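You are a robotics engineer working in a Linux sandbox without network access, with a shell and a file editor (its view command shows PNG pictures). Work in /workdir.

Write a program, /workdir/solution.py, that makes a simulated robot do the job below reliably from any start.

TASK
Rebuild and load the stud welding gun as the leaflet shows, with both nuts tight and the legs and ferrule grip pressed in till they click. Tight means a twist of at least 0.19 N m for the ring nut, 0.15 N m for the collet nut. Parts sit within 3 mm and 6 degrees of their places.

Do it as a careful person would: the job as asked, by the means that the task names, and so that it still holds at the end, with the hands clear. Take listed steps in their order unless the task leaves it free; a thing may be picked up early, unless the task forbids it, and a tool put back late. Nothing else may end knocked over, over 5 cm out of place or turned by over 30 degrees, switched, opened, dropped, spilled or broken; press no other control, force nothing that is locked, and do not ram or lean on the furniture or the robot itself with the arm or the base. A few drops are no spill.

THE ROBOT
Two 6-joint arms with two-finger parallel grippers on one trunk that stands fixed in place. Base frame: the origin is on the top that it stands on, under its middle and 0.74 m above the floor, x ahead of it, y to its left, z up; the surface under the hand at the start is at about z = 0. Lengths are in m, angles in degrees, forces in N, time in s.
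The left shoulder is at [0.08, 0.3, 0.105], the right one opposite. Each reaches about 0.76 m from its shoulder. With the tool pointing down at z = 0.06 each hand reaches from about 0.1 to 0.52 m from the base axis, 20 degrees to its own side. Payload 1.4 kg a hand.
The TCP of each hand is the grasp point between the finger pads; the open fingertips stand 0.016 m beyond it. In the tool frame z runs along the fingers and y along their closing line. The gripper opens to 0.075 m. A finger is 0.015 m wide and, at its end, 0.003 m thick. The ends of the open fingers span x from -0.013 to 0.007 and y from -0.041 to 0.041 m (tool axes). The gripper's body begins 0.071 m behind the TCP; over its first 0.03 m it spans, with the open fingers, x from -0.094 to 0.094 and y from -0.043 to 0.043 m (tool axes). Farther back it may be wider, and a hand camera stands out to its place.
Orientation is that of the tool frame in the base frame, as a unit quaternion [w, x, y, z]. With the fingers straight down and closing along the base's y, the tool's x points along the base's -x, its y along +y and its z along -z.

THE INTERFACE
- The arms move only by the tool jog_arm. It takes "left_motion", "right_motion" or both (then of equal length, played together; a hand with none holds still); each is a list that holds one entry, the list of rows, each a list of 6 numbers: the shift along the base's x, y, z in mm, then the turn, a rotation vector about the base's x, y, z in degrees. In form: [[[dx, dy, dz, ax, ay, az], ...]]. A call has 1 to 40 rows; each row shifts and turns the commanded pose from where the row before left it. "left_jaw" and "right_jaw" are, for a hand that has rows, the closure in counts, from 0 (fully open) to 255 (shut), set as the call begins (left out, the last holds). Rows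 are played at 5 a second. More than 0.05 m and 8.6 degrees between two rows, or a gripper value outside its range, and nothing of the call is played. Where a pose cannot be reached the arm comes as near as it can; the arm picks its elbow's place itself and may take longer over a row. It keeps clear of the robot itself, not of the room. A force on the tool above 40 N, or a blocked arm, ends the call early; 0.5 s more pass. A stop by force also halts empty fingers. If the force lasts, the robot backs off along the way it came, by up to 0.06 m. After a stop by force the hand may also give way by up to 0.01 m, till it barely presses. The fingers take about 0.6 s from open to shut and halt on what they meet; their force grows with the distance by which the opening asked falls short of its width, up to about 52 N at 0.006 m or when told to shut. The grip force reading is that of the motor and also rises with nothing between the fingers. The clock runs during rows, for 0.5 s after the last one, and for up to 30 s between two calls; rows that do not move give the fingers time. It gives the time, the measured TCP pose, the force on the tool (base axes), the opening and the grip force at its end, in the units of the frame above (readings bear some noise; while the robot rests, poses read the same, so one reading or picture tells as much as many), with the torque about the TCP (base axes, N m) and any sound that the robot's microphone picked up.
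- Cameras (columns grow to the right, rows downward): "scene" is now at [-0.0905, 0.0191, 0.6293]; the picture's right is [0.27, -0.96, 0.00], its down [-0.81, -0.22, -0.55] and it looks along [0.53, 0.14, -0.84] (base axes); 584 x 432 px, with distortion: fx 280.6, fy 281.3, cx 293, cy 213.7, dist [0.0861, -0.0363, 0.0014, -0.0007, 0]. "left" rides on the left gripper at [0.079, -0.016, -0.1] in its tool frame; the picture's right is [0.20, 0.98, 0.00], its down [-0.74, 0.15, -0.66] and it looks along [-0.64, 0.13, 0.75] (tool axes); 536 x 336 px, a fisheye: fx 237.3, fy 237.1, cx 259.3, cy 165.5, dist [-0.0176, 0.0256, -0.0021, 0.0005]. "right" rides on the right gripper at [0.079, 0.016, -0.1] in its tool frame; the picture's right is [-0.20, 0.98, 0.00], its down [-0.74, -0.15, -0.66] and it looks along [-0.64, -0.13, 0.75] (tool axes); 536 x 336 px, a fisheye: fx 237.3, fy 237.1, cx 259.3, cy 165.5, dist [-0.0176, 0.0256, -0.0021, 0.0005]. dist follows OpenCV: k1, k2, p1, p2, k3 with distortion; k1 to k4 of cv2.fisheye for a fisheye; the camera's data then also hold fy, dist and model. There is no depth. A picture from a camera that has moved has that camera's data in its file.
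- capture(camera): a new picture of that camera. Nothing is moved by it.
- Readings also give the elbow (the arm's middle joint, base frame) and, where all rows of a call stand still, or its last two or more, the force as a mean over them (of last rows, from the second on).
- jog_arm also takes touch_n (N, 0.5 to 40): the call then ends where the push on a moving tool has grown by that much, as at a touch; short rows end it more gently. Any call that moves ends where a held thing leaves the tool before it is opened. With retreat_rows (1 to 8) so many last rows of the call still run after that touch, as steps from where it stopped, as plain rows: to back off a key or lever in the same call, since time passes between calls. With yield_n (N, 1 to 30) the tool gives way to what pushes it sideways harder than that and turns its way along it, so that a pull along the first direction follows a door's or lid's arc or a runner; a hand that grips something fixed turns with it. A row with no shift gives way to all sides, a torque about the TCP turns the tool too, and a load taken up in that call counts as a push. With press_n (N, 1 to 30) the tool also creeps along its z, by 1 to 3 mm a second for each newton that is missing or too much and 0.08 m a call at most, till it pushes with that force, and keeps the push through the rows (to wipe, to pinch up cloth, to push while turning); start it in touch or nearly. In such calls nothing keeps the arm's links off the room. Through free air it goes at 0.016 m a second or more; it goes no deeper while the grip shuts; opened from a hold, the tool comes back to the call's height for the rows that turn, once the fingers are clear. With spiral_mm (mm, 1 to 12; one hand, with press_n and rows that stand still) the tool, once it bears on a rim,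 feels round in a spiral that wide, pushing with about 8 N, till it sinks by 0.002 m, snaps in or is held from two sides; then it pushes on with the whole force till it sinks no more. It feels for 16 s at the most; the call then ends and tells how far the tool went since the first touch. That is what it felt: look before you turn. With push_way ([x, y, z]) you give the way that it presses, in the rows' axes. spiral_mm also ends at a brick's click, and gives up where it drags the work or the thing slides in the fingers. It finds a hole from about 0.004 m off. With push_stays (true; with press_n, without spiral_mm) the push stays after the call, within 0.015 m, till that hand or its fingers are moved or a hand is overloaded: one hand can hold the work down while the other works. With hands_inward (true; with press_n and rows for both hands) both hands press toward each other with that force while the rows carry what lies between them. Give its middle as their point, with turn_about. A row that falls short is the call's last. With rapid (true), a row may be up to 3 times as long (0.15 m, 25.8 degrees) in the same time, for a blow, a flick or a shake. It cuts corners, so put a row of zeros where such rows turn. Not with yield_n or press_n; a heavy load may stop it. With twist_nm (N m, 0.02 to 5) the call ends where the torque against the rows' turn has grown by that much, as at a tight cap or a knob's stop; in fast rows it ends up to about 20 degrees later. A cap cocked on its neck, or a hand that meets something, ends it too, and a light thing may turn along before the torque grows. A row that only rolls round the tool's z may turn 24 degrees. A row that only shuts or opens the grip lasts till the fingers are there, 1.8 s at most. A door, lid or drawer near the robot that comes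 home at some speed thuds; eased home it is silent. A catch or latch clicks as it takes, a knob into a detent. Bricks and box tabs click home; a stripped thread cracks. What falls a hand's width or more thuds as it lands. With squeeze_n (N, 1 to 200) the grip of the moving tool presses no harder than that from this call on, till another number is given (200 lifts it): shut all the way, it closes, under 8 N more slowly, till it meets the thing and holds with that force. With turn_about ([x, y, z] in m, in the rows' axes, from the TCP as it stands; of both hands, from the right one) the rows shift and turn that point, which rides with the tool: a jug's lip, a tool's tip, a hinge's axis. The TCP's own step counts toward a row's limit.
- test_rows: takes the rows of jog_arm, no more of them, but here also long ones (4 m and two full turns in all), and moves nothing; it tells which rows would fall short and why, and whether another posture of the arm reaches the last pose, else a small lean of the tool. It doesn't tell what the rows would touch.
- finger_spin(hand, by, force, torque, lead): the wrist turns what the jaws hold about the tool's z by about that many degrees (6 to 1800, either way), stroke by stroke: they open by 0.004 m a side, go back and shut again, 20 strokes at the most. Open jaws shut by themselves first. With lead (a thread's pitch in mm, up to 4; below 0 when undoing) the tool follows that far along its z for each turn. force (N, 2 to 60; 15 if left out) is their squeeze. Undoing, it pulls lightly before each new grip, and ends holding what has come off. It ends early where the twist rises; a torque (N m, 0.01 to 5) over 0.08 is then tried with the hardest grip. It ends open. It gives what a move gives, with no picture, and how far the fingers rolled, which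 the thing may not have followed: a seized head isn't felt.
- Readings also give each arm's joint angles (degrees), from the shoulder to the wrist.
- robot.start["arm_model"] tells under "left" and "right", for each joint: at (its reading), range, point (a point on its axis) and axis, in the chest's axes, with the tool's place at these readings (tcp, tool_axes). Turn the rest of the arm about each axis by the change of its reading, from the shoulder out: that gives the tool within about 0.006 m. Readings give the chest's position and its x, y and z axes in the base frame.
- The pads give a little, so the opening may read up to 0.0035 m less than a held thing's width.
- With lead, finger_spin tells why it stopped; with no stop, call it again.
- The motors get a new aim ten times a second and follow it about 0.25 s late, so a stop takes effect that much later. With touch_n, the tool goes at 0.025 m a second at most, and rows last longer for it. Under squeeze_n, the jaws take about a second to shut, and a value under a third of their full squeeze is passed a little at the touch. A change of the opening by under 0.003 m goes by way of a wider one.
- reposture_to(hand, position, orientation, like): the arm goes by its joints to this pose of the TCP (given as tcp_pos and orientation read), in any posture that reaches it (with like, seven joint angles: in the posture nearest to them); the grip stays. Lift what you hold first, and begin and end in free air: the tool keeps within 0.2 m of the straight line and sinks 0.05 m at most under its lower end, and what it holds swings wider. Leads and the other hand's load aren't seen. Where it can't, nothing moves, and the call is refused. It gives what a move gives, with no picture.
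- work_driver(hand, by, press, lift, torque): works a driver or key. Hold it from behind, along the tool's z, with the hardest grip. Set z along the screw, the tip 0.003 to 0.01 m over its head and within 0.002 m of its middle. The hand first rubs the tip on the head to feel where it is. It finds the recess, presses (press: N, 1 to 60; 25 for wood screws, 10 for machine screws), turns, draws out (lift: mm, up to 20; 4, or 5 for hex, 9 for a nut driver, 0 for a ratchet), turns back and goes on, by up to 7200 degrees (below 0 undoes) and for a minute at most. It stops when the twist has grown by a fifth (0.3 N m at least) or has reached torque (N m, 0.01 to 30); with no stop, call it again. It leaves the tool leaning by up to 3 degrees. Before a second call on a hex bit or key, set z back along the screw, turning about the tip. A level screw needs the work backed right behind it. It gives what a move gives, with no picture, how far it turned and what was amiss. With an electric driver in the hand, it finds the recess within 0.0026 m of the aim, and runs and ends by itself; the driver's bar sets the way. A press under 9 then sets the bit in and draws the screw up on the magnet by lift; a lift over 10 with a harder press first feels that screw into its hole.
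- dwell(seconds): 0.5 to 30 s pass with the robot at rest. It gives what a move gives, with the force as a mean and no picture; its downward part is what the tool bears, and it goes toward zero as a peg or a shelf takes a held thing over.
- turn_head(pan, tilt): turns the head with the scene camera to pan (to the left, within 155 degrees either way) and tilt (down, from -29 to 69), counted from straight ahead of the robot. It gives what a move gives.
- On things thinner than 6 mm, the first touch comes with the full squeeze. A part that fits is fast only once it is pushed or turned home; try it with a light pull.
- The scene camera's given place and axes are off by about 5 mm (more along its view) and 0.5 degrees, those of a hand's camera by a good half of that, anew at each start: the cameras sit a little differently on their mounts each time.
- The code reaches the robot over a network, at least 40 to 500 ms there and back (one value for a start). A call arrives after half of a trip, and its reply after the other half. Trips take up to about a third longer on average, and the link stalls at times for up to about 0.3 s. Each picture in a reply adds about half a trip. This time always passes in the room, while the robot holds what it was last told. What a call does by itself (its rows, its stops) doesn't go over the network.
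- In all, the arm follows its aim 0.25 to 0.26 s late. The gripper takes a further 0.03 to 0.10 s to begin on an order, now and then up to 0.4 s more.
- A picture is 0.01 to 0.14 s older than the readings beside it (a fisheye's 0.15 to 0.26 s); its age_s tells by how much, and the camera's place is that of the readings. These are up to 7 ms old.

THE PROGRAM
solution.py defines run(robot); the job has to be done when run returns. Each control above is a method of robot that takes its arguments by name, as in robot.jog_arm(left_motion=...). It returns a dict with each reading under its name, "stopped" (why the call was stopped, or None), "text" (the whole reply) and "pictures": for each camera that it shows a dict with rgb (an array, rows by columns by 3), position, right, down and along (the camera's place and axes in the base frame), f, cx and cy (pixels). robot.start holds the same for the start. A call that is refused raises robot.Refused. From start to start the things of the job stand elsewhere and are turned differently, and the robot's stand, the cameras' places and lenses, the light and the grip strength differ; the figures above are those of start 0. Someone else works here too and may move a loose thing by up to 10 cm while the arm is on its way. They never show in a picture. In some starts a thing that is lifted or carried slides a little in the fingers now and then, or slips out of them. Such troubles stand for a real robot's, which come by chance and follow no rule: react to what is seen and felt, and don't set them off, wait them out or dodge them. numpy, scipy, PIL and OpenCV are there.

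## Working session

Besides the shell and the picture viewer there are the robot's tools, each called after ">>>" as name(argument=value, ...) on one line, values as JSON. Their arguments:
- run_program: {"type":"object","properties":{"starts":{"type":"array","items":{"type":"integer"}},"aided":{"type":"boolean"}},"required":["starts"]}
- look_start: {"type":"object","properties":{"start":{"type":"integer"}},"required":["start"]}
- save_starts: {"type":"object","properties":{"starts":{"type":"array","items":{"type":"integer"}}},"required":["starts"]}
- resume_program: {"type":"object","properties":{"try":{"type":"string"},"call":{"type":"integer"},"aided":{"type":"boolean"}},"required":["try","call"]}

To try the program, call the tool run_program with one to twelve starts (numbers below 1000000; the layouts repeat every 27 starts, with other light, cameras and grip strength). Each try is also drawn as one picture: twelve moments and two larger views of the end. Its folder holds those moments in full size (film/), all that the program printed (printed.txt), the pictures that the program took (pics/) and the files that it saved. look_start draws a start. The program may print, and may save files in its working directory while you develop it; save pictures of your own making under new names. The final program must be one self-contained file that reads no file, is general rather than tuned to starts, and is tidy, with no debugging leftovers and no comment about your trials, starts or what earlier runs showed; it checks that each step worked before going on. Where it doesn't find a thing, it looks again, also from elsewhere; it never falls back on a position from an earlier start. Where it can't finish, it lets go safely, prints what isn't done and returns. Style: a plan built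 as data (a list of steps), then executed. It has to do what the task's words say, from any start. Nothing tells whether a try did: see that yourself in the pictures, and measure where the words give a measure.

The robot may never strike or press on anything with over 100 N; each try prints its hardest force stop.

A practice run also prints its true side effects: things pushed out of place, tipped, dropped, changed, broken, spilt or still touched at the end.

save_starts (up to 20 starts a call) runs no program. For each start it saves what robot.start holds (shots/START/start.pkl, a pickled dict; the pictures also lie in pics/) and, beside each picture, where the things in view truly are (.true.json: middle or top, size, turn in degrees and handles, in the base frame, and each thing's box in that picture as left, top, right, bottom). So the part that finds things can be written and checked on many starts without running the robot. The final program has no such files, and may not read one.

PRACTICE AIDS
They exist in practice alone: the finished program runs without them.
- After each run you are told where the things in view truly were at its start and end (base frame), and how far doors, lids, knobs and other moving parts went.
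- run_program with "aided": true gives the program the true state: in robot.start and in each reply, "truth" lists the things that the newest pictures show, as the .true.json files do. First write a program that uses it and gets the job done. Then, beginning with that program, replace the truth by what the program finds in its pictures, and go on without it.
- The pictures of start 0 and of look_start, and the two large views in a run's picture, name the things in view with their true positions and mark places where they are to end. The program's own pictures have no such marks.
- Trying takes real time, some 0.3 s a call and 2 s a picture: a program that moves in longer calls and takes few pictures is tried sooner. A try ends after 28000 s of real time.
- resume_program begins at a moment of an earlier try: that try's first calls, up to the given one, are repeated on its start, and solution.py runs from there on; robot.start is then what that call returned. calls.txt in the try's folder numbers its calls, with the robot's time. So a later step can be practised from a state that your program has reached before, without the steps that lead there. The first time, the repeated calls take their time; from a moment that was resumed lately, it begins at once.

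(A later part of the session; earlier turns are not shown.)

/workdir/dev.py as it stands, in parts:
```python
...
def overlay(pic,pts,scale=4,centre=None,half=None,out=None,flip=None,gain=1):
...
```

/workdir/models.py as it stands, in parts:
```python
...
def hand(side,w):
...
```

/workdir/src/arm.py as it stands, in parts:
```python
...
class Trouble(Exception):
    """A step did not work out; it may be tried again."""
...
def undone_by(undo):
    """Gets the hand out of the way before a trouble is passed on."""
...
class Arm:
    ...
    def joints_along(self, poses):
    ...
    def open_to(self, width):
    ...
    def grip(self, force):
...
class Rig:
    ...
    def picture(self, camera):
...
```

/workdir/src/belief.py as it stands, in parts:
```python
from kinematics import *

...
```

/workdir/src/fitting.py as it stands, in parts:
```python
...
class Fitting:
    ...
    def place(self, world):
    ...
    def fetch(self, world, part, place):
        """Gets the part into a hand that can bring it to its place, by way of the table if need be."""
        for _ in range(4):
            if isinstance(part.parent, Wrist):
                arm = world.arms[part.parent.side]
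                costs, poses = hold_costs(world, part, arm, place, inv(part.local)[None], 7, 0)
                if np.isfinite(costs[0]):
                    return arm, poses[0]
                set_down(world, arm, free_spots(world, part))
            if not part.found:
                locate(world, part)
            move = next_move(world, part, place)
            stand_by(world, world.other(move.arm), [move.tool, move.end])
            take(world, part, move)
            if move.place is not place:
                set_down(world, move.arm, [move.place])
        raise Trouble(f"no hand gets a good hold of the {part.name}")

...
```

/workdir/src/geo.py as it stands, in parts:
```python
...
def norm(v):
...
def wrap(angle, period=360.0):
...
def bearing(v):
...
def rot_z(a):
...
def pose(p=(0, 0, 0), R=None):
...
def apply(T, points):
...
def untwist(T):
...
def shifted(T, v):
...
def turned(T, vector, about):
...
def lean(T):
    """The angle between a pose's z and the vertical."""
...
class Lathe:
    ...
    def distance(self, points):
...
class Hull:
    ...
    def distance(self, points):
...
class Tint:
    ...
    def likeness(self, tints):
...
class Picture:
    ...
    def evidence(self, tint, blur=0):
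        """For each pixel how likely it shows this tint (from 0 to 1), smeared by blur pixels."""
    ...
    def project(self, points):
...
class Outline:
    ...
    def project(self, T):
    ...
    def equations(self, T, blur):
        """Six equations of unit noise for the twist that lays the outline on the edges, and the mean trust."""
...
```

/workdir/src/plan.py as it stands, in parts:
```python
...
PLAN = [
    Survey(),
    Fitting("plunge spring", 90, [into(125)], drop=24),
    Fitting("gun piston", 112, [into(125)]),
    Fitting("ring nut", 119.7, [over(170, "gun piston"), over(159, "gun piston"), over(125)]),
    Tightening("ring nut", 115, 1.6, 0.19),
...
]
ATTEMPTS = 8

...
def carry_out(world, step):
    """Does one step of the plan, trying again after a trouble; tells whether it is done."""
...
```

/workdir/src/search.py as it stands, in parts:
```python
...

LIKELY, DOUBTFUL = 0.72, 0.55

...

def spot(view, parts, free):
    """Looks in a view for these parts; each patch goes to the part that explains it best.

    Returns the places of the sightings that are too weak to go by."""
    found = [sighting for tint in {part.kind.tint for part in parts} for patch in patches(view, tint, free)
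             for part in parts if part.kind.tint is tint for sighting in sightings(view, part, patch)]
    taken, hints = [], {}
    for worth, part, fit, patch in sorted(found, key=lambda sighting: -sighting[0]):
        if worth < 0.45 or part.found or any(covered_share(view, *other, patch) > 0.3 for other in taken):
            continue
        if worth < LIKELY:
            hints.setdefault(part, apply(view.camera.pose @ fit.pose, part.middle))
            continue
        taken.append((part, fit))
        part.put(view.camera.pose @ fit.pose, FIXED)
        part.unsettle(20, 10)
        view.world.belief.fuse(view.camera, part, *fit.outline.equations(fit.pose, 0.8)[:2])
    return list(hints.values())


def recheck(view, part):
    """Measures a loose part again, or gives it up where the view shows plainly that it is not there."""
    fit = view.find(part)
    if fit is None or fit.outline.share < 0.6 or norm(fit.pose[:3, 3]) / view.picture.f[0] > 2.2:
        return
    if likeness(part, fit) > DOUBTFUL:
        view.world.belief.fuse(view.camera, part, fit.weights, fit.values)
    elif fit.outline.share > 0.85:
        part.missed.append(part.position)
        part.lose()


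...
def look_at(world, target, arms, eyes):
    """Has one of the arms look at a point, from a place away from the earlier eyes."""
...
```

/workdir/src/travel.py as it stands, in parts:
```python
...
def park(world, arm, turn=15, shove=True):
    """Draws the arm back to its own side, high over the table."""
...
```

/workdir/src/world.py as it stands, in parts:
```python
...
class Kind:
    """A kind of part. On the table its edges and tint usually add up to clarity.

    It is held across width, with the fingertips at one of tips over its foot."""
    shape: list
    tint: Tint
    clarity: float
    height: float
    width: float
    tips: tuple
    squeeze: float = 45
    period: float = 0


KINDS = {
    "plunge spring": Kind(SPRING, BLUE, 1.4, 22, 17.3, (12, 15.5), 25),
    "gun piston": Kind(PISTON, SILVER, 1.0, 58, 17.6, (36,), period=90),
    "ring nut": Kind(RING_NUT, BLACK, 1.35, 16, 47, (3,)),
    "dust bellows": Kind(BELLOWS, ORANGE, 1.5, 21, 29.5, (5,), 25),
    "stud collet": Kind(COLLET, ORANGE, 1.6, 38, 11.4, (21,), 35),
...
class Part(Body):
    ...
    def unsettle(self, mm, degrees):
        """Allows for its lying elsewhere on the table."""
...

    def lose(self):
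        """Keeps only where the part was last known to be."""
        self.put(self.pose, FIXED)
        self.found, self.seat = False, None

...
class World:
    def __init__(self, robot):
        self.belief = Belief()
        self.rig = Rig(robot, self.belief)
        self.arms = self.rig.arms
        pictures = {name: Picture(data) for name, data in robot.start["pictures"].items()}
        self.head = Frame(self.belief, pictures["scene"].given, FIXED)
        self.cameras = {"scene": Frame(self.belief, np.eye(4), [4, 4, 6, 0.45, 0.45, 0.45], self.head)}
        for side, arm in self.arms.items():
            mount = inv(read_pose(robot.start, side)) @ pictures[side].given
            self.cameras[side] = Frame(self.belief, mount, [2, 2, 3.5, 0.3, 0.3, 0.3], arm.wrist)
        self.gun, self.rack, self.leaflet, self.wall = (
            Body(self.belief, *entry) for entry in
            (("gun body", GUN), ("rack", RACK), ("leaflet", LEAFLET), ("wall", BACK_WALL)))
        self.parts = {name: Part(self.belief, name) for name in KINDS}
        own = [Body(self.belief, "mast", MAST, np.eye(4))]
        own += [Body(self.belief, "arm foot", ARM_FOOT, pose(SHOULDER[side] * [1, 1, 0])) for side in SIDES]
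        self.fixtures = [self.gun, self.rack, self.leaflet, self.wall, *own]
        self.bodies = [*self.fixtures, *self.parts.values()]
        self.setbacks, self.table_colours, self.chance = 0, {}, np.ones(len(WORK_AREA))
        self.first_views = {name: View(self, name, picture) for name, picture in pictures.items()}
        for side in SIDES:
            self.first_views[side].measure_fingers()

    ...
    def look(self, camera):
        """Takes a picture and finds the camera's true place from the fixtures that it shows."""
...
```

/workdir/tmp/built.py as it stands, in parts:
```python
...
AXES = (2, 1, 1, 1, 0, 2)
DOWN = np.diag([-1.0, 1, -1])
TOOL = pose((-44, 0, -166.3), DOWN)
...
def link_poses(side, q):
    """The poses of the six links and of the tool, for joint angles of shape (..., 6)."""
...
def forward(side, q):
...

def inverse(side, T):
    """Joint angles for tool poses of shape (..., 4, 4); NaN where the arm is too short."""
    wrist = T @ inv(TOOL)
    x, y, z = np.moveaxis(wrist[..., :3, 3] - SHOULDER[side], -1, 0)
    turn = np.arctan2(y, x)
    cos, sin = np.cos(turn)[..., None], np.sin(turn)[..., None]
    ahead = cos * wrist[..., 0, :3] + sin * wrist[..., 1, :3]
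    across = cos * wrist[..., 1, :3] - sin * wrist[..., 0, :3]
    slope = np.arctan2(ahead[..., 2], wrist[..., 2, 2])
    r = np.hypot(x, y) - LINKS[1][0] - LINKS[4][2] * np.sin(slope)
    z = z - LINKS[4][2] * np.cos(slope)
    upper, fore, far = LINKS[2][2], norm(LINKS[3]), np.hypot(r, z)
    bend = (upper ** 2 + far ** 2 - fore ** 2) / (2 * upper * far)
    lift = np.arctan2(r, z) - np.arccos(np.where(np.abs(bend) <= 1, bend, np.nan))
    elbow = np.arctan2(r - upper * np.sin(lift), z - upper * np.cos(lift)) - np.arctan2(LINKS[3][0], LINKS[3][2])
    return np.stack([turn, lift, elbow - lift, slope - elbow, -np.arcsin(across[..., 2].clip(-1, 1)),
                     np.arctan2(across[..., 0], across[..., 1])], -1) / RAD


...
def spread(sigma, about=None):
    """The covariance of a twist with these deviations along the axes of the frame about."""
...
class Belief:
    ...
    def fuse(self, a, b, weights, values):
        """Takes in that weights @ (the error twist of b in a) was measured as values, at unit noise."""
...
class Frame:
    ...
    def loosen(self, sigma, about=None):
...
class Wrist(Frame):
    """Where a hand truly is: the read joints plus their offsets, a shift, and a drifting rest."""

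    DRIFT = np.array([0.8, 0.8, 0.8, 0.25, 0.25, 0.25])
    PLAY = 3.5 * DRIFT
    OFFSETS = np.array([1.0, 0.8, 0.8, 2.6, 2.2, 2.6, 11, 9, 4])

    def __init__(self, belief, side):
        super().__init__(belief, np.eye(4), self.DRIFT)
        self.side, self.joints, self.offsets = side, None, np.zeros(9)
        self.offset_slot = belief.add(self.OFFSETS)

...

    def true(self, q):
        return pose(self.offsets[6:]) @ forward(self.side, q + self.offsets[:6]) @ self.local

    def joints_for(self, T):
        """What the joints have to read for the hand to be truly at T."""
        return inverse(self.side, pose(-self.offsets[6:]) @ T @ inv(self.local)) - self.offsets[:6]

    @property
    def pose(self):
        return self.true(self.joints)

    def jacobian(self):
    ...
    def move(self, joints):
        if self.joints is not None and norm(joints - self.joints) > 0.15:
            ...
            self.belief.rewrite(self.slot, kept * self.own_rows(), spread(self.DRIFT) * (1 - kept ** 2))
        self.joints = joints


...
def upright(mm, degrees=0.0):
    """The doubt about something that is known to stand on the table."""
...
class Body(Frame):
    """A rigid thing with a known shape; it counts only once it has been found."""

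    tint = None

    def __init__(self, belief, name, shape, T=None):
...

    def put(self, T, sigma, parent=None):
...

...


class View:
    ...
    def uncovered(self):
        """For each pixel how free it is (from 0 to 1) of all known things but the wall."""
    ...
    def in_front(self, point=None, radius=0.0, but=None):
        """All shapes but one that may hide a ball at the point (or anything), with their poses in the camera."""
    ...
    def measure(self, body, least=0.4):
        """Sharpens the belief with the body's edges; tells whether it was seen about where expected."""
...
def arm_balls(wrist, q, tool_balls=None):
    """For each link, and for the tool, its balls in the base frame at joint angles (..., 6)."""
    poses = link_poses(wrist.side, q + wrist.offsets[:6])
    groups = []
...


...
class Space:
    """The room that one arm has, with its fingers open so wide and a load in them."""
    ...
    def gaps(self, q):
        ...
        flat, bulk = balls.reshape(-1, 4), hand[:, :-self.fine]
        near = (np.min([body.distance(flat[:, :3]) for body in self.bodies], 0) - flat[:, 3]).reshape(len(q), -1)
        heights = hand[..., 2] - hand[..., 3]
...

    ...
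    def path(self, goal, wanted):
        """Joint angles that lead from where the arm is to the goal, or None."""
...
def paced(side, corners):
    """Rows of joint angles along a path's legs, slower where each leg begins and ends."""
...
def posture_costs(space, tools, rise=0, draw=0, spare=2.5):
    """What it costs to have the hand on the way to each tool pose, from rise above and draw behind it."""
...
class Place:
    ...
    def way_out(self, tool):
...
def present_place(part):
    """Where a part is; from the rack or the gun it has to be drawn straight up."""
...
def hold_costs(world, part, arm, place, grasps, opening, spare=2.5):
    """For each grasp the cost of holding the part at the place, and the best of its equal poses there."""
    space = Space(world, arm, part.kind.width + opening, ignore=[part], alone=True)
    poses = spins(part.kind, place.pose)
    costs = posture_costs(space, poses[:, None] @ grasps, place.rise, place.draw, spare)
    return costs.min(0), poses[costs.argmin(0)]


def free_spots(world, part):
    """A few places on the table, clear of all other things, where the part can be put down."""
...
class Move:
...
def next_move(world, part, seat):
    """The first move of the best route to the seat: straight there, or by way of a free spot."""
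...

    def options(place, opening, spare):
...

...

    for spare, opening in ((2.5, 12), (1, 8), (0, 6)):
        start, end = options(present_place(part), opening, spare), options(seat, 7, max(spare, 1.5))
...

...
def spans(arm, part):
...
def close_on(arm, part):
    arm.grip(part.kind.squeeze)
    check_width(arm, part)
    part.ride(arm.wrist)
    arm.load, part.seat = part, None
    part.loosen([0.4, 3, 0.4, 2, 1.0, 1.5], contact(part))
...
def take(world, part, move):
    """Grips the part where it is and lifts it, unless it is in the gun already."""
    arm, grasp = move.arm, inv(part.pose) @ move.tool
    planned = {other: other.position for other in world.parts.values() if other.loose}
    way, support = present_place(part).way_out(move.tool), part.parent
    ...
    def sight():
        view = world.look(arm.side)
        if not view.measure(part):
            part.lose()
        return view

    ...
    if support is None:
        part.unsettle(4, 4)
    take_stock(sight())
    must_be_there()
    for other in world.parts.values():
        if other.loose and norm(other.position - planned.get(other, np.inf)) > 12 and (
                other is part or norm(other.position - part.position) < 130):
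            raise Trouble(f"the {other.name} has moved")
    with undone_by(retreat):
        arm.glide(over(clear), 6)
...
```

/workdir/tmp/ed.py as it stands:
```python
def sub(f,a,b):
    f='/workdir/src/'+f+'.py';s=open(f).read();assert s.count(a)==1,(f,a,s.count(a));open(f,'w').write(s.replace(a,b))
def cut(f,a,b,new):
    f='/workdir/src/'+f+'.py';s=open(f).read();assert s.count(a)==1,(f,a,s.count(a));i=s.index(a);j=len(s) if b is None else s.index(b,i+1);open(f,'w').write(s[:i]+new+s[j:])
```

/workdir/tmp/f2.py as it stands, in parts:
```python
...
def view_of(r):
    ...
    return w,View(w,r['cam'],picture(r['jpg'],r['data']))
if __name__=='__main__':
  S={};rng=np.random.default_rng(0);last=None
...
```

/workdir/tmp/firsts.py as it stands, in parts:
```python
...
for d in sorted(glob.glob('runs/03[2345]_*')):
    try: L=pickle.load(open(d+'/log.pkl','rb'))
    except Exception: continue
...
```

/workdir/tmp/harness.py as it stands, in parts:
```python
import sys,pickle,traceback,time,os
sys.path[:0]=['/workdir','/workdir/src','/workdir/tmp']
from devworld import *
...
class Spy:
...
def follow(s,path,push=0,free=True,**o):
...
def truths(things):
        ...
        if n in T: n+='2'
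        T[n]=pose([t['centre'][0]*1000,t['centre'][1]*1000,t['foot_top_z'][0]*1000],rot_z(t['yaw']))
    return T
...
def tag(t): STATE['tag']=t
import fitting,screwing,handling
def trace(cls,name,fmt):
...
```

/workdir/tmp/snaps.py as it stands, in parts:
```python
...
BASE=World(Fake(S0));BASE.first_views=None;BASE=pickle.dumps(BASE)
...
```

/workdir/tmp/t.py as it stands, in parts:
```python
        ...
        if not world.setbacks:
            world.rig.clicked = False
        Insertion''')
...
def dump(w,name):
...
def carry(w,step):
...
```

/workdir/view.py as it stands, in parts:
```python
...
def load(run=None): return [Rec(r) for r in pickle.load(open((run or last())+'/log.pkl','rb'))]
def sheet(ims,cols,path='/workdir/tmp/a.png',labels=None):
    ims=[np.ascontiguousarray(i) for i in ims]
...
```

```bash
cd /workdir && rm -rf tmp/src_v4 && cp -r src tmp/src_v4 && cat > tmp/e1.py <<'E'
from ed import *
sub('kinematics','''def inverse(side, T):''','''def sag(side, q):
    """How far the weight of the arm bends each joint beyond its reading."""
    poses = link_poses(side, q)[..., :6, :3, :]
    centres = np.einsum("...lij,lj->...li", poses, LINK_CENTRES)
    levers = np.einsum("jl,...jli->...ji", np.triu([LINK_WEIGHTS] * 6), centres[..., None, :, :] - poses[..., None, :, 3])
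    axes = np.stack([poses[..., j, :, axis] for j, axis in enumerate(AXES)], -2)
    return (np.cross(UP, levers) * axes).sum(-1) / 1000 * COMPLIANCE


def inverse(side, T):''')
sub('kinematics','''DOWN = np''','''LINK_WEIGHTS = (0, 12.8, 10.8, 4.4, 3.9, 8.8)
LINK_CENTRES = ((0, 0, 0, 1), (0, 0, 132, 1), (120, 0, 55, 1), (20, 0, -50, 1), (0, 0, 0, 1), (0, 0, -70, 1))
COMPLIANCE = (0, 0.05, 0.1, 0.25, 0.6, 0)
DOWN = np''')
sub('belief','''the read joints plus their offsets, a shift''','''the read joints plus their offsets and sag, a shift''')
sub('belief','''forward(self.side, q + self.offsets[:6]) @ self.local''','''forward(self.side, self.bent(q)) @ self.local''')
sub('belief','''    def true(self, q):''','''    def bent(self, q):
        return q + self.offsets[:6] + sag(self.side, q)

    def true(self, q):''')
sub('belief','''        return inverse(self.side, pose(-self.offsets[6:]) @ T @ inv(self.local)) - self.offsets[:6]
''','''        q = inverse(self.side, pose(-self.offsets[6:]) @ T @ inv(self.local)) - self.offsets[:6]
        return q - sag(self.side, q - sag(self.side, q))
''')
sub('belief','''        return self.true(self.joints)
''','''        return pose(self.offsets[6:]) @ forward(self.side, self.joints + self.offsets[:6] + self.sag) @ self.local
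''')
sub('belief','''        self.joints = joints''','''        self.joints, self.sag = joints, sag(self.side, joints)''')
sub('belief','''self.side, self.joints, self.offsets = side, None, np.zeros(9)''','''self.side, self.joints, self.sag, self.offsets = side, None, None, np.zeros(9)''')
sub('sight','''link_poses(wrist.side, q + wrist.offsets[:6])''','''link_poses(wrist.side, wrist.bent(q))''')
# berth
sub('sight','''    """A rigid thing with a known shape; it counts only once it has been found."""

    tint = None
''','''    """A rigid thing with a known shape; it counts only once it has been found. Arms give it a berth."""

    tint, berth = None, 0
''')
sub('space','''np.min([body.distance(flat[:, :3]) for body in self.bodies], 0)''','''np.min([body.distance(flat[:, :3]) - body.berth for body in self.bodies], 0)''')
sub('world','''        own += [Body''','''        own[0].berth = 22
        own += [Body''')
E
./py tmp/e1.py && cat > tmp/q.py <<'E'
from snaps import *
import timeit
q=np.array([72,47,-21,-68,29,28.]);print(sag('right',q),sag('right',np.array([q,q])).shape,timeit.timeit(lambda:sag('right',q),number=100)*10,'ms')
w=pickle.loads(BASE);a=w.arms['right'];print(a.wrist.joints_for(a.wrist.true(q))-q)
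E
./py tmp/q.py; sed -i 's/a.joints=a.wrist.joints=r\[.joints.\]\[k\];/a.joints=r["joints"][k];a.wrist.joints=None;a.wrist.move(a.joints);/' tmp/f2.py; cat > tmp/q.py <<'E'
from f2 import *
for r in R:
    n=r['tag']
    if n!='gun piston' or r['X'][2]<35: continue
    w,v=view_of(r);b=w.parts[n];T=inv(v.camera.pose)@b.pose;at=inv(b.pose)@r['wrists'][r['cam']];cov=v.in_front(b.position,b.radius+60,b)
    ty=[t['yaw'] for t in r['truth'] if t['name']==n][0]
    f=[v.fit(b.shape,T@pose(R=rot_z(a)),spread(upright(3,9))+spread(Wrist.DRIFT*2,at),cov,b.tint) for a in (0,22.5,45,-22.5)]
    print(r['run'][4:],r['i'],' '.join('%4.0f:%.2f'%(wrap(bearing((v.camera.pose@x.pose)[:,0])-ty,90),x.merit) for x in f))
E
./py tmp/q.py
```

```text
[ 0.    0.67  0.68  0.3  -0.13 -0.  ] (2, 6) 0.08660891999170417 ms
[ 0.  0.  0.  0.  0. -0.]
start20 14   -1:0.56    2:0.54  -30:0.50  -15:0.52
start20 15   -1:0.54    5:0.51  -25:0.51  -22:0.53
start20 16    2:0.50    6:0.48  -24:0.47  -19:0.47
start21 14   -4:0.50   19:0.50  -44:0.45  -11:0.51
start21 15  -12:0.48   16:0.49  -36:0.44  -15:0.47
start21 16   -1:0.35   22:0.26   44:0.30  -17:0.29
start3 12   -1:0.61   10:0.51  -37:0.48  -21:0.50
start3 13   -2:0.62   22:0.55   39:0.52  -24:0.51
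start3 14   -3:0.65    8:0.56   32:0.50   -4:0.65
start6 12    1:0.67    2:0.66   36:0.57   -3:0.65
start6 13   -0:0.68    0:0.68   35:0.51   -1:0.68
start6 14    2:0.67    4:0.61   33:0.52   -5:0.61
start108 16    0:0.76    1:0.76   38:0.60   -2:0.72
start108 17   -1:0.67    6:0.58   37:0.52   -2:0.66
start108 18   -0:0.69    4:0.65   40:0.52  -12:0.59
start112 16    1:0.68    2:0.65   40:0.53   -8:0.64
start112 17   -1:0.64   21:0.52  -39:0.49   -2:0.64
start112 18   -2:0.64   -1:0.63  -39:0.49   -4:0.63
start115 16    1:0.94    1:0.94   44:0.75    0:0.94
start115 17    1:0.85   11:0.69  -41:0.61    1:0.85
start115 18    0:0.77   10:0.65  -39:0.56   -0:0.73
start129 18    1:0.67   18:0.56   29:0.53   -1:0.63
start129 19    1:0.62   25:0.53  -45:0.50  -12:0.55
start129 20   -0:0.56   13:0.48  -39:0.44  -13:0.49
start110 16    0:0.79    2:0.79  -34:0.65   -1:0.77
start110 17    3:0.74    5:0.68  -40:0.60  -14:0.57
start110 18    3:0.66   28:0.59  -40:0.56  -17:0.57
start114 16   -0:0.62    0:0.63   41:0.49   -1:0.62
start114 17    0:0.65    2:0.66   39:0.50   -4:0.63
start114 18    1:0.66    3:0.59  -45:0.51    0:0.60
start117 16    1:0.67    1:0.67   37:0.53  -12:0.58
start117 17    1:0.68   11:0.59   39:0.53  -12:0.60
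start117 18    1:0.61    1:0.61   39:0.49   -5:0.57
start120 16   -0:0.79   19:0.72   43:0.69   -4:0.75
start120 17   -1:0.68   30:0.57  -45:0.58   -2:0.67
start120 18    0:0.65   20:0.56  -43:0.55  -13:0.57
start127 16   -1:0.70    4:0.66  -40:0.56   -2:0.70
start127 17   -1:0.60   16:0.52  -40:0.47   -2:0.59
start127 18   -1:0.61    6:0.60  -36:0.49   -3:0.59
start131 16   -2:0.53    4:0.48   32:0.44  -24:0.43
start131 17    1:0.54    2:0.53   40:0.47  -23:0.48
start131 18    2:0.49    4:0.46   44:0.38  -20:0.41
start133 16   38:0.65  -21:0.65   -2:0.80   -1:0.79
start133 17   39:0.61  -22:0.63   -1:0.78    0:0.75
start133 18   39:0.60   -4:0.70   -2:0.78    2:0.75
```

```bash
cd /workdir && cat > tmp/e1.py <<'E'
from ed import *
sub('search','LIKELY, DOUBTFUL = 0.72, 0.55','LIKELY = 0.72')
sub('search','''        part.put(view.camera.pose @ fit.pose, FIXED)
        part.unsettle(20, 10)
        view.world.belief.fuse(view.camera, part, *fit.outline.equations(fit.pose, 0.8)[:2])
    return list(hints.values())
''','''        accept(view, part, fit)
    return list(hints.values())
''')
sub('search','''def spot(view''','''def accept(view, part, fit):
    part.put(view.camera.pose @ fit.pose, FIXED)
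    part.unsettle(20, 10)
    view.world.belief.fuse(view.camera, part, *fit.outline.equations(fit.pose, 0.8)[:2])


def spot(view''')
cut('search','    if likeness(part, fit) > DOUBTFUL:','    elif fit.outline','''    if fit.trust + max(fit.contrast, 0) > part.kind.faintest:
        view.world.belief.fuse(view.camera, part, fit.weights, fit.values)
        if part.kind.period == 90 and lean(part.pose) < 10:
            review_yaw(view, part, fit)
''')
sub('search','''def recheck(view, part):''','''def review_yaw(view, part, fit):
    """Tries whether a square part that stands upright fits better when turned."""
    covers = view.in_front(part.position, 2 * part.radius, part)
    for T in [fit.pose @ pose(R=rot_z(turn)) for turn in (30, -30)]:
        other = view.fit(part.shape, T, spread(upright(1.5, 10)), covers, part.tint)
        if other is not None and other.merit > fit.merit + 0.03:
            fit = other
            accept(view, part, fit)


def recheck(view, part):''')
sub('world','''    period: float = 0

''','''    period: float = 0

    @property
    def faintest(self):
        """The least that edges and tint add up to, as in the shade of a hand."""
        return 0.8 * self.clarity - 0.46

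''')
sub('world','''self.setbacks, self.table_colours, self.chance = 0, {}, np.ones(len(WORK_AREA))''','''self.setbacks, self.tried = 0, []
        self.table_colours, self.chance = {}, np.ones(len(WORK_AREA))''')
sub('handling','''    planned = {other: other.position for''','''    planned = {other: other.pose for''')
sub('handling','''        if not view.measure(part):
            part.lose()
        return view''','''        if not view.measure(part, 0.35):
            part.lose()
        return view''')
sub('handling','''        part.unsettle(4, 4)
''','''        part.unsettle(4, 4)
        arm.wrist.loosen(arm.wrist.DRIFT * (1.5 + min(world.setbacks, 3)))
''')
cut('handling','''    for other in world.parts.values():
        if other.loose and norm''','''    with undone_by(retreat)''','''    for other in world.parts.values():
        if other.loose and (other is part or norm(other.position - part.position) < 130):
            if other not in planned or other.strayed(planned[other]):
                raise Trouble(f"the {other.name} has moved")
''')
sub('world','''    def lose(self):''','''    def strayed(self, T):
        change = untwist(inv(T) @ self.pose)
        return norm(change[:3]) > 14 or norm(change[3:]) > 14

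    def lose(self):''')
sub('handling','''    arm.grip(part.kind.squeeze)
    check_width''','''    arm.grip(part.kind.squeeze)
    if part.loose and not spans(arm, part):
        part.lose()
    check_width''')
sub('grasps','''    costs = posture_costs(space, poses[:, None] @ grasps, place.rise, place.draw, spare)
''','''    tools = poses[:, None] @ grasps
    costs = posture_costs(space, tools, place.rise, place.draw, spare)
    for tried in [tool for user, tool in world.tried if user is arm]:
        costs += 12 * np.exp(-(((tools - tried) / [0.5, 0.5, 0.5, 35]) ** 2).sum((-1, -2)))
''')
sub('grasps','''    """For each grasp the cost of holding the part at the place, and the best of its equal poses there."""''','''    """For each grasp the cost of holding the part at the place, and the best of its equal poses there.

    Poses of the hand that have been tried in vain cost more."""''')
cut('grasps','    for spare, opening in ((2.5',None,'''    routes = []
    for spare, opening, surcharge in (2.5, 12, 0), (1, 8, 14), (0, 6, 28):
        start, end = options(present_place(part), opening, spare), options(seat, 7, max(spare, 1.5))
        moves = [carry(start, end, seat)]
        for stop in free_spots(world, part) if moves[0].cost > 36 and part.name not in IN_RACK else ():
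            midway = options(stop, 12, 2.5)
            moves.append(carry(start, midway, stop))
            moves[-1].cost += carry(midway, end, seat).cost + 14
        routes += [(move.cost + surcharge, move) for move in moves]
        cost, best = min(routes, key=lambda route: route[0])
        if cost < 60 + surcharge:
            break
    if not np.isfinite(cost):
        raise Trouble(f"no arm can bring the {part.name} to its place")
    return best
''')
sub('fitting','''        for _ in range(4):
            if isinstance''','''        afresh = world.setbacks > 0 and world.setbacks % 2 == 0 and part.name not in IN_RACK
        for _ in range(4):
            if isinstance''')
sub('fitting','''                if np.isfinite(costs[0]):
                    return arm, poses[0]
''','''                if np.isfinite(costs[0]) and not afresh:
                    return arm, poses[0]
''')
sub('fitting','''            move = next_move(world, part, place)
''','''            move, afresh = next_move(world, part, place), False
            world.tried += [(move.arm, move.tool), (move.arm, move.end)]
''')
sub('fitting','''            world.rig.clicked = False''','''            world.rig.clicked, world.tried = False, []''')
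sub('plan','ATTEMPTS = 8','ATTEMPTS = 10')
E
./py tmp/e1.py && cat > tmp/q.py <<'E'
from snaps import *
w=pickle.load(open('/workdir/runs/035_start133/trouble792.pkl','rb'));p=w.parts['ceramic ferrule'];w.tried=[];w.fixtures[4].berth=22
for a in w.arms.values(): a.wrist.move(a.joints)
p.local=pose([4,-188,0]);m=next_move(w,p,PLAN[-1].place(w));print(m.cost,m.arm.side,m.width,m.place.pose[:3,3],m.arm.wrist.joints_for(m.tool))
w=pickle.load(open('/workdir/runs/035_start124/trouble47.pkl','rb'));p=w.parts['plunge spring'];w.tried=[];w.fixtures[4].berth=22
for a in w.arms.values(): a.wrist.move(a.joints)
for xy in (182,265),(230,234):
  w.tried=[]
  for k in range(3):
    p.local=pose([*xy,0]);m=next_move(w,p,PLAN[1].place(w));print(m.cost.round(),m.arm.side,m.width,m.place.pose[:3,3].round(),m.arm.wrist.joints_for(m.tool).round());w.tried+=[(m.arm,m.tool)]
E
time ./py tmp/q.py
```

```text
24.050701557258193 left 28.6 [280.42  49.66 208.85] [-92.47  37.16 -13.69 -46.62 -21.4  -47.54]
16.0 right 29.3 [ 282. -150.  115.] [ 77.  50. -35. -50.   7.  13.]
22.0 right 29.3 [ 282. -150.  115.] [ 79.  50. -35. -50.  -6.  -5.]
22.0 right 29.3 [ 282. -150.  115.] [ 75.  55. -44. -41.  19.  33.]
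13.0 right 29.3 [ 282. -150.  115.] [ 72.  51. -38. -43.   3.   9.]
16.0 right 29.3 [ 282. -150.  115.] [ 75.  47. -30. -49. -15. -19.]
17.0 right 29.3 [ 282. -150.  115.] [ 66.  50. -35. -42.  30.  48.]
real	0m5.899s
user	0m5.747s
sys	0m0.188s
```

```bash
cd /workdir && cat > tmp/sol_drop.py <<'E'
import sys
sys.path[:0]=['/workdir/tmp']
from harness import *
@guarded
def run(robot):
    w=World(Spy(robot));carry_out(w,PLAN[0]);rng=np.random.default_rng(int(abs(robot.start['left_tcp_pos'][1])*1e5))
    for step in PLAN[1:]:
        if not isinstance(step,Fitting): continue
        p=w.parts[step.name];tag(p.name)
        try:
            if not p.found: continue
            m=next_move(w,p,PLAN[1].place(w) if p.name not in IN_RACK else step.place(w));a=m.arm
            take(w,p,m)
            sp=Space(w,a,a.width,(p,p.local));way=sp.path(a.joints_along([shifted(m.end,m.place.way_out(m.end))])[0],20)
            rows=paced(a.side,way);k=rng.integers(1,max(2,int(len(rows)*.6)));a.follow(rows[:k]);at=p.position
            a.open_to(p.kind.width+12);a.load=None;p.lose();park(w,a);tag('drop '+p.name);w.look('scene')
            t=[t for t in STATE['truth'] if t['name']==p.name.replace('first ','').replace('second ','')]
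            if t:
                t=max(t,key=lambda t:t['tilt']);c=np.array(t['centre'])*1000
                print(p.name.split()[-1],'z%d'%at[2],'d%d'%norm(c[:2]-at[:2]),'t%d'%t['tilt'],'z%d-%d'%tuple(np.array(t['foot_top_z'])*1000),end='; ');eyes=[]
                for _ in range(2): look_at(w,np.array([c[0],c[1],8]),w.arms.values(),eyes)
            else: print(p.name,'gone',end='; ')
        except Trouble as e:
            print('[',e,end='] ')
            for a in w.arms.values():
                if a.load: a.open_to(75);a.load.lose();a.load=None
E
cp tmp/sol_drop.py solution.py; ./py -c "
import json;print(json.load(open('shots/0/pics/000_scene.true.json'))['things'][2])"
```

```text
{'name': 'dust bellows', 'centre': [0.445, 0.298, 0.011], 'size': [0.03, 0.029, 0.021], 'yaw': -103.0, 'tilt': 0, 'foot_top_z': [0.0, 0.021], 'box': [243, 158, 254, 169]}
```

>>> run_program(starts=[135,137,139,141,143,145], aided=true)

```text
start 135: the program ran to its end; ended at 513 s after 200 calls; force stops 0; side effects: none; picture: runs/036_start135/film.png
truly, at the start (base frame, m): plunge spring middle [0.274, 0.303, 0.011], turned -62.0 degrees; gun piston middle [0.202, 0.465, 0.029], turned -114.0 degrees; dust bellows middle [0.445, 0.298, 0.011], turned -103.0 degrees; stud collet middle [0.171, 0.168, 0.019], turned 14.0 degrees; long weld stud middle [0.33, -0.095, 0.029], turned -90.0 degrees; foot plate middle [0.358, 0.032, 0.006], turned 22.0 degrees; ceramic ferrule middle [0.177, -0.135, 0.008], turned -148.0 degrees; ring nut middle [0.316, 0.484, 0.008], turned -40.0 degrees; collet nut middle [0.417, 0.228, 0.008], turned -96.0 degrees; gun leg middle [0.33, -0.145, 0.063], turned -90.0 degrees; gun leg middle [0.33, -0.195,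 0.063], turned -90.0 degrees; ferrule grip middle [0.41, -0.078, 0.01], turned -79.0 degrees; leaflet middle [0.587, 0.433, 0.133], turned -87.0 degrees
truly, at the end (base frame, m): plunge spring middle [0.356, 0.257, 0.011], turned -76.0 degrees; gun piston middle [0.23, 0.429, 0.029], turned -133.0 degrees; dust bellows middle [0.445, 0.298, 0.011], turned -103.0 degrees; stud collet middle [0.191, 0.159, 0.019], turned 34.0 degrees; long weld stud middle [0.238, -0.059, 0.004], turned 125.0 degrees; foot plate middle [0.377, 0.052, 0.006], turned 23.0 degrees; ceramic ferrule middle [0.177, -0.135, 0.008], turned -148.0 degrees; collet nut middle [0.417, 0.228, 0.008], turned -96.0 degrees; gun leg middle [0.414, 0.04, 0.013], turned -105.0 degrees; gun leg middle [0.399, -0.185, 0.005], turned 5.0 degrees; ferrule grip middle [0.397, -0.051, 0.01], turned -76.0 degrees; leaflet middle [0.587, 0.433, 0.133], turned -87.0 degrees
spring z88 d34 t0 z0-22; piston z54 d4 t0 z0-58; nut z63 d16 t0 z0-16; [ no arm can bring the dust bellows to its place]  [! 83  thud]collet z87 d2 t0 z0-38; [ no arm can bring the collet nut to its place] stud z51 d93 t90 z-1-9; leg z121 d59 t99 z-3-27; leg z73 d174 t99 z-3-27;  [! 170  thud]plate z75 d9 t0 z0-11; grip z48 d1 t0 z0-20; [ no arm can bring the ceramic ferrule to its place] real 360 s cpu 73 s

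start 137: the program ran to its end; ended at 317 s after 165 calls; force stops 0; side effects: none; picture: runs/036_start137/film.png
truly, at the start (base frame, m): plunge spring middle [0.215, 0.133, 0.011], turned 40.0 degrees; gun piston middle [0.524, 0.086, 0.029], turned -78.0 degrees; dust bellows middle [0.237, -0.08, 0.011], turned 41.0 degrees; stud collet middle [0.336, 0.087, 0.019], turned 54.0 degrees; long weld stud middle [0.38, -0.245, 0.029], turned -90.0 degrees; foot plate middle [0.286, -0.2, 0.006], turned 107.0 degrees; ceramic ferrule middle [0.424, -0.169, 0.008], turned 51.0 degrees; ring nut middle [0.249, 0.261, 0.008], turned -166.0 degrees; collet nut middle [0.148, 0.232, 0.008], turned 2.0 degrees; gun leg middle [0.38, -0.295, 0.063], turned -90.0 degrees; gun leg middle [0.38, -0.345, 0.063], turned -90.0 degrees; ferrule grip middle [0.357, -0.455, 0.01], turned 87.0 degrees; leaflet middle [0.478, 0.379, 0.133], turned -102.0 degrees
truly, at the end (base frame, m): gun piston middle [0.524, 0.086, 0.029], turned -78.0 degrees; dust bellows middle [0.237, -0.08, 0.011], turned 41.0 degrees; stud collet middle [0.38, 0.139, 0.006], turned 19.0 degrees; long weld stud middle [0.333, -0.244, 0.004], turned -37.0 degrees; foot plate middle [0.277, -0.149, 0.006], turned 119.0 degrees; ceramic ferrule middle [0.424, -0.169, 0.008], turned 51.0 degrees; ring nut middle [0.305, 0.17, 0.012], turned 143.0 degrees; collet nut middle [0.148, 0.232, 0.008], turned 2.0 degrees; gun leg middle [0.384, -0.206, 0.025], turned -167.0 degrees; gun leg middle [0.32, -0.351, 0.016], turned -80.0 degrees; ferrule grip middle [0.378, -0.425, 0.01], turned 93.0 degrees
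 [! 29  thud]spring z118 d58 t90 z-3-22; [ the gun piston has moved] nut z131 d32 t10 z-1-25; [ no arm can bring the dust bellows to its place]  [! 66  thud]collet z114 d33 t90 z-2-14; [ no arm can bring the collet nut to its place] stud z69 d34 t121 z-2-33; leg z52 d4 t0 z20-138; leg z46 d60 t103 z-3-34;  [! 141  thud]plate z84 d1 t0 z0-11; grip z48 d4 t0 z0-20; [ no arm can bring the ceramic ferrule to its place] real 255 s cpu 56 s

start 139: the program ran to its end; ended at 533 s after 205 calls; force stops 0; side effects: none; picture: runs/036_start139/film.png
truly, at the start (base frame, m): plunge spring middle [0.289, 0.103, 0.011], turned 148.0 degrees; gun piston middle [0.548, 0.463, 0.029], turned 81.0 degrees; dust bellows middle [0.503, 0.338, 0.011], turned 164.0 degrees; stud collet middle [0.147, 0.043, 0.019], turned -47.0 degrees; long weld stud middle [0.237, -0.018, 0.029], turned -135.0 degrees; foot plate middle [0.214, 0.214, 0.006], turned 142.0 degrees; ceramic ferrule middle [0.375, -0.115, 0.008], turned 102.0 degrees; ring nut middle [0.285, 0.404, 0.008], turned 18.0 degrees; collet nut middle [0.292, 0.302, 0.008], turned 13.0 degrees; gun leg middle [0.202, -0.053, 0.063], turned -135.0 degrees; gun leg middle [0.166, -0.088, 0.063], turned -135.0 degrees; ferrule grip middle [0.373, 0.039, 0.01], turned -177.0 degrees; leaflet middle [0.778, 0.255, 0.133], turned -134.0 degrees
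truly, at the end (base frame, m): plunge spring middle [0.297, 0.069, 0.009], turned 173.0 degrees; gun piston middle [0.47, 0.447, 0.01], turned 80.0 degrees; dust bellows middle [0.503, 0.338, 0.011], turned 164.0 degrees; stud collet middle [0.385, 0.1, 0.011], turned 8.0 degrees; long weld stud middle [0.242, 0.167, 0.004], turned -76.0 degrees; foot plate middle [0.181, 0.167, 0.006], turned -166.0 degrees; ceramic ferrule middle [0.375, -0.115, 0.008], turned 102.0 degrees; ring nut middle [0.298, 0.391, 0.008], turned 11.0 degrees; collet nut middle [0.292, 0.302, 0.008], turned 13.0 degrees; gun leg middle [0.35, 0.076, 0.005], turned 56.0 degrees; gun leg middle [0.25, 0.044, 0.02], turned -81.0 degrees; ferrule grip middle [0.351, 0.04, 0.014], turned 151.0 degrees
spring z49 d71 t90 z-1-19; piston z34 d60 t92 z-1-20; nut z55 d11 t0 z0-16; [ no arm can bring the dust bellows to its place]  [! 90  thud]collet z159 d17 t73 z-3-25; [ no arm can bring the collet nut to its place] stud z70 d167 t90 z-2-10;  [! 132  thud]leg z112 d73 t90 z-2-12;  [! 155  thud]leg z98 d90 t107 z-3-43; plate z108 d5 t0 z0-11; grip z48 d12 t73 z-8-35; [ no arm can bring the ceramic ferrule to its place] real 361 s cpu 67 s

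start 141: the program ran to its end; ended at 407 s after 177 calls; force stops 0; side effects: none; picture: runs/036_start141/film.png
truly, at the start (base frame, m): plunge spring middle [0.35, 0.269, 0.011], turned 132.0 degrees; gun piston middle [0.306, 0.285, 0.029], turned -148.0 degrees; dust bellows middle [0.191, 0.169, 0.011], turned -109.0 degrees; stud collet middle [0.248, -0.117, 0.019], turned -8.0 degrees; long weld stud middle [0.38, -0.145, 0.029], turned -90.0 degrees; foot plate middle [0.476, -0.176, 0.006], turned -127.0 degrees; ceramic ferrule middle [0.331, -0.252, 0.008], turned 65.0 degrees; ring nut middle [0.171, 0.037, 0.008], turned 31.0 degrees; collet nut middle [0.254, 0.239, 0.008], turned 78.0 degrees; gun leg middle [0.38, -0.195, 0.063], turned -90.0 degrees; gun leg middle [0.38, -0.245, 0.063], turned -90.0 degrees; ferrule grip middle [0.257, -0.071, 0.01], turned -126.0 degrees; leaflet middle [0.61, 0.311, 0.133], turned -98.0 degrees
truly, at the end (base frame, m): plunge spring middle [0.447, 0.209, 0.011], turned 141.0 degrees; gun piston middle [0.419, 0.191, 0.01], turned 81.0 degrees; dust bellows middle [0.191, 0.169, 0.011], turned -109.0 degrees; stud collet middle [0.337, -0.011, 0.006], turned 36.0 degrees; long weld stud middle [0.383, -0.139, 0.045], turned -89.0 degrees; foot plate middle [0.507, -0.053, 0.006], turned -132.0 degrees; ceramic ferrule middle [0.307, -0.251, 0.008], turned 60.0 degrees; ring nut middle [0.205, 0.041, 0.008], turned 51.0 degrees; collet nut middle [0.254, 0.239, 0.008], turned 78.0 degrees; gun leg middle [0.32, -0.223, 0.005], turned -178.0 degrees; gun leg middle [0.38, -0.245, 0.063], turned -90.0 degrees; ferrule grip middle [0.257, -0.071, 0.01], turned -126.0 degrees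; leaflet middle [0.61, 0.311, 0.133], turned -98.0 degrees
spring z92 d46 t0 z0-22;  [! 55  thud]piston z115 d39 t92 z-1-20;  [! 77  row 5 (row 5: the arm would meet the other arm; short by 0.005 m and 1.0 degrees)] [! 79  thud]nut z109 d32 t0 z0-16; [ no arm can bring the dust bellows to its place]  [! 104  thud]collet z114 d16 t90 z-1-13; [ no arm can bring the collet nut to its place] stud z39 d2 t0 z20-71; leg z49 d83 t90 z-1-12; [ the long weld stud has moved]  [! 166  row 9 (row 9: the arm would meet the other arm; short by 0.026 m and 2.0 degrees)]plate z125 d4 t0 z0-11; [ the ring nut has moved] [ no arm can bring the ceramic ferrule to its place] real 305 s cpu 74 s

start 143: the program ran to its end; ended at 350 s after 159 calls; force stops 0; side effects: none; picture: runs/036_start143/film.png
truly, at the start (base frame, m): plunge spring middle [0.368, -0.062, 0.011], turned -93.0 degrees; gun piston middle [0.386, 0.242, 0.029], turned 138.0 degrees; dust bellows middle [0.248, 0.157, 0.011], turned -165.0 degrees; stud collet middle [0.283, -0.333, 0.019], turned 21.0 degrees; long weld stud middle [0.38, -0.195, 0.029], turned -90.0 degrees; foot plate middle [0.215, -0.085, 0.006], turned -160.0 degrees; ceramic ferrule middle [0.495, -0.248, 0.008], turned -76.0 degrees; ring nut middle [0.132, 0.027, 0.008], turned 161.0 degrees; collet nut middle [0.461, 0.187, 0.008], turned 46.0 degrees; gun leg middle [0.38, -0.245, 0.063], turned -90.0 degrees; gun leg middle [0.38, -0.295, 0.063], turned -90.0 degrees; ferrule grip middle [0.469, -0.145, 0.01], turned -122.0 degrees; leaflet middle [0.638, 0.336, 0.133], turned -83.0 degrees
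truly, at the end (base frame, m): plunge spring middle [0.347, -0.224, 0.009], turned 127.0 degrees; gun piston middle [0.555, 0.076, 0.01], turned -4.0 degrees; dust bellows middle [0.248, 0.157, 0.011], turned -165.0 degrees; stud collet middle [0.34, -0.245, 0.019], turned 47.0 degrees; long weld stud middle [0.38, -0.195, 0.029], turned -90.0 degrees; foot plate middle [0.215, -0.094, 0.006], turned -156.0 degrees; ceramic ferrule middle [0.495, -0.248, 0.008], turned -76.0 degrees; ring nut middle [0.203, 0.111, 0.008], turned 147.0 degrees; collet nut middle [0.461, 0.187, 0.008], turned 46.0 degrees; gun leg middle [0.377, -0.094, 0.005], turned 108.0 degrees; gun leg middle [0.361, -0.039, 0.005], turned -84.0 degrees; ferrule grip middle [0.435, -0.231, 0.01], turned -108.0 degrees
spring z68 d9 t90 z-3-22; piston z127 d144 t91 z-1-20; nut z94 d21 t0 z0-16; [ no arm can bring the dust bellows to its place] collet z92 d6 t0 z0-38; [ no arm can bring the collet nut to its place] [ the stud collet has moved]  [! 106  thud, thud]leg z193 d153 t90 z-2-12;  [! 124  thud]leg z145 d97 t90 z-1-11;  [! 138 stopped in row 9 (right hand): the held thing left the tool][ the right arm was stopped] grip z71 d119 t0 z0-20; [ no arm can bring the ceramic ferrule to its place] real 281 s cpu 65 s

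start 145: the program ran to its end; ended at 462 s after 185 calls; force stops 0; side effects: none; picture: runs/036_start145/film.png
truly, at the start (base frame, m): plunge spring middle [0.231, 0.105, 0.011], turned -38.0 degrees; gun piston middle [0.4, 0.225, 0.029], turned -74.0 degrees; dust bellows middle [0.411, 0.272, 0.011], turned 13.0 degrees; stud collet middle [0.188, 0.019, 0.019], turned -157.0 degrees; long weld stud middle [0.38, -0.145, 0.029], turned -90.0 degrees; foot plate middle [0.155, -0.222, 0.006], turned -102.0 degrees; ceramic ferrule middle [0.23, -0.067, 0.008], turned -2.0 degrees; ring nut middle [0.513, 0.017, 0.008], turned 124.0 degrees; collet nut middle [0.232, 0.016, 0.008], turned 0.0 degrees; gun leg middle [0.38, -0.195, 0.063], turned -90.0 degrees; gun leg middle [0.38, -0.245, 0.063], turned -90.0 degrees; ferrule grip middle [0.457, -0.21, 0.01], turned -55.0 degrees; leaflet middle [0.616, 0.422, 0.133], turned -98.0 degrees
truly, at the end (base frame, m): plunge spring middle [0.196, -0.078, 0.009], turned -2.0 degrees; gun piston middle [0.479, 0.143, 0.029], turned 172.0 degrees; stud collet middle [0.296, 0.012, 0.012], turned 121.0 degrees; long weld stud middle [0.384, -0.017, 0.004], turned 178.0 degrees; foot plate middle [0.237, -0.019, 0.006], turned -22.0 degrees; ceramic ferrule middle [0.193, -0.101, 0.008], turned -99.0 degrees; ring nut middle [0.425, -0.011, 0.008], turned 126.0 degrees; collet nut middle [0.231, 0.016, 0.008], turned 1.0 degrees; gun leg middle [0.415, -0.137, 0.005], turned -10.0 degrees; gun leg middle [0.393, -0.277, 0.021], turned 124.0 degrees; ferrule grip middle [0.426, -0.193, 0.01], turned -83.0 degrees
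 [! 32  thud]spring z90 d145 t90 z-2-20;  [! 52  thud]piston z101 d53 t180 z0-58; [ the ring nut is not where it was] [ no arm can bring the dust bellows to its place]  [! 75  thud]collet z109 d58 t109 z-1-25; [ no arm can bring the collet nut to its place]  [! 98  thud]stud z117 d40 t90 z-1-10; leg z35 d92 t90 z-1-11; leg z53 d47 t108 z-3-45;  [! 159  thud]plate z129 d11 t180 z0-11; grip z34 d16 t0 z0-20; [ no arm can bring the ceramic ferrule to its place] real 331 s cpu 70 s
```

```bash
cd /workdir && cat > tmp/drops.py <<'E'
from f2 import *
import os
def drops():
    if not os.path.exists('/workdir/tmp/drops.pkl'):
        out=[]
        for d in sorted(glob.glob('/workdir/runs/03[67]_*')):
            L=pickle.load(open(d+'/log.pkl','rb'));groups={}
            for i,r in enumerate(L):
                if r['tag'].startswith('drop '): r['run']=d[-3:];r['i']=i;groups.setdefault(r['tag'][5:],[]).append(r)
            for n,g in groups.items():
                t=[t for t in g[-1]['truth'] if t['name']==n.replace('first ','').replace('second ','')]
                if not t: continue
                if 'leg' in n:
                    o=[x['centre'] for x in L[g[0]['i']-1]['truth'] if x['name']=='gun leg' and x['tilt']>5] if 'second' in n else []
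                    t=[x for x in t if all(norm(np.subtract(x['centre'],c))>.01 for c in o)] or t
                out.append((n,max(t,key=lambda t:t['tilt']),g))
        pickle.dump(out,open('/workdir/tmp/drops.pkl','wb'))
    return pickle.load(open('/workdir/tmp/drops.pkl','rb'))
if __name__=='__main__':
    ims=[];labels=[]
    for k,(n,t,g) in enumerate(drops()):
        if not any(x in n for x in sys.argv[1:]) or len(g)<2 or t['tilt']<5: continue
        r=g[1];w,v=view_of(r);c=np.array(t['centre'])*1000;u=v.picture.project(apply(inv(v.camera.pose),c));half=max(25,(w.parts[n].radius+12)*237/norm(c-v.camera.position))
        ims.append(overlay(v.picture,[],centre=u,half=half,out=190));labels.append('%d t%d'%(k,t['tilt']))
        e=v.picture.evidence(w.parts[n].kind.tint);b=v.picture.evidence(BENCH);v.picture.rgb=np.uint8(np.dstack([e,b*.5,v.uncovered()*.3])*255);ims.append(overlay(v.picture,[],centre=u,half=half,out=190));labels.append('')
    sheet(ims,10,'/workdir/tmp/a.png',labels=labels)
E
./py tmp/drops.py leg weld piston
```

```text
(no output)
```

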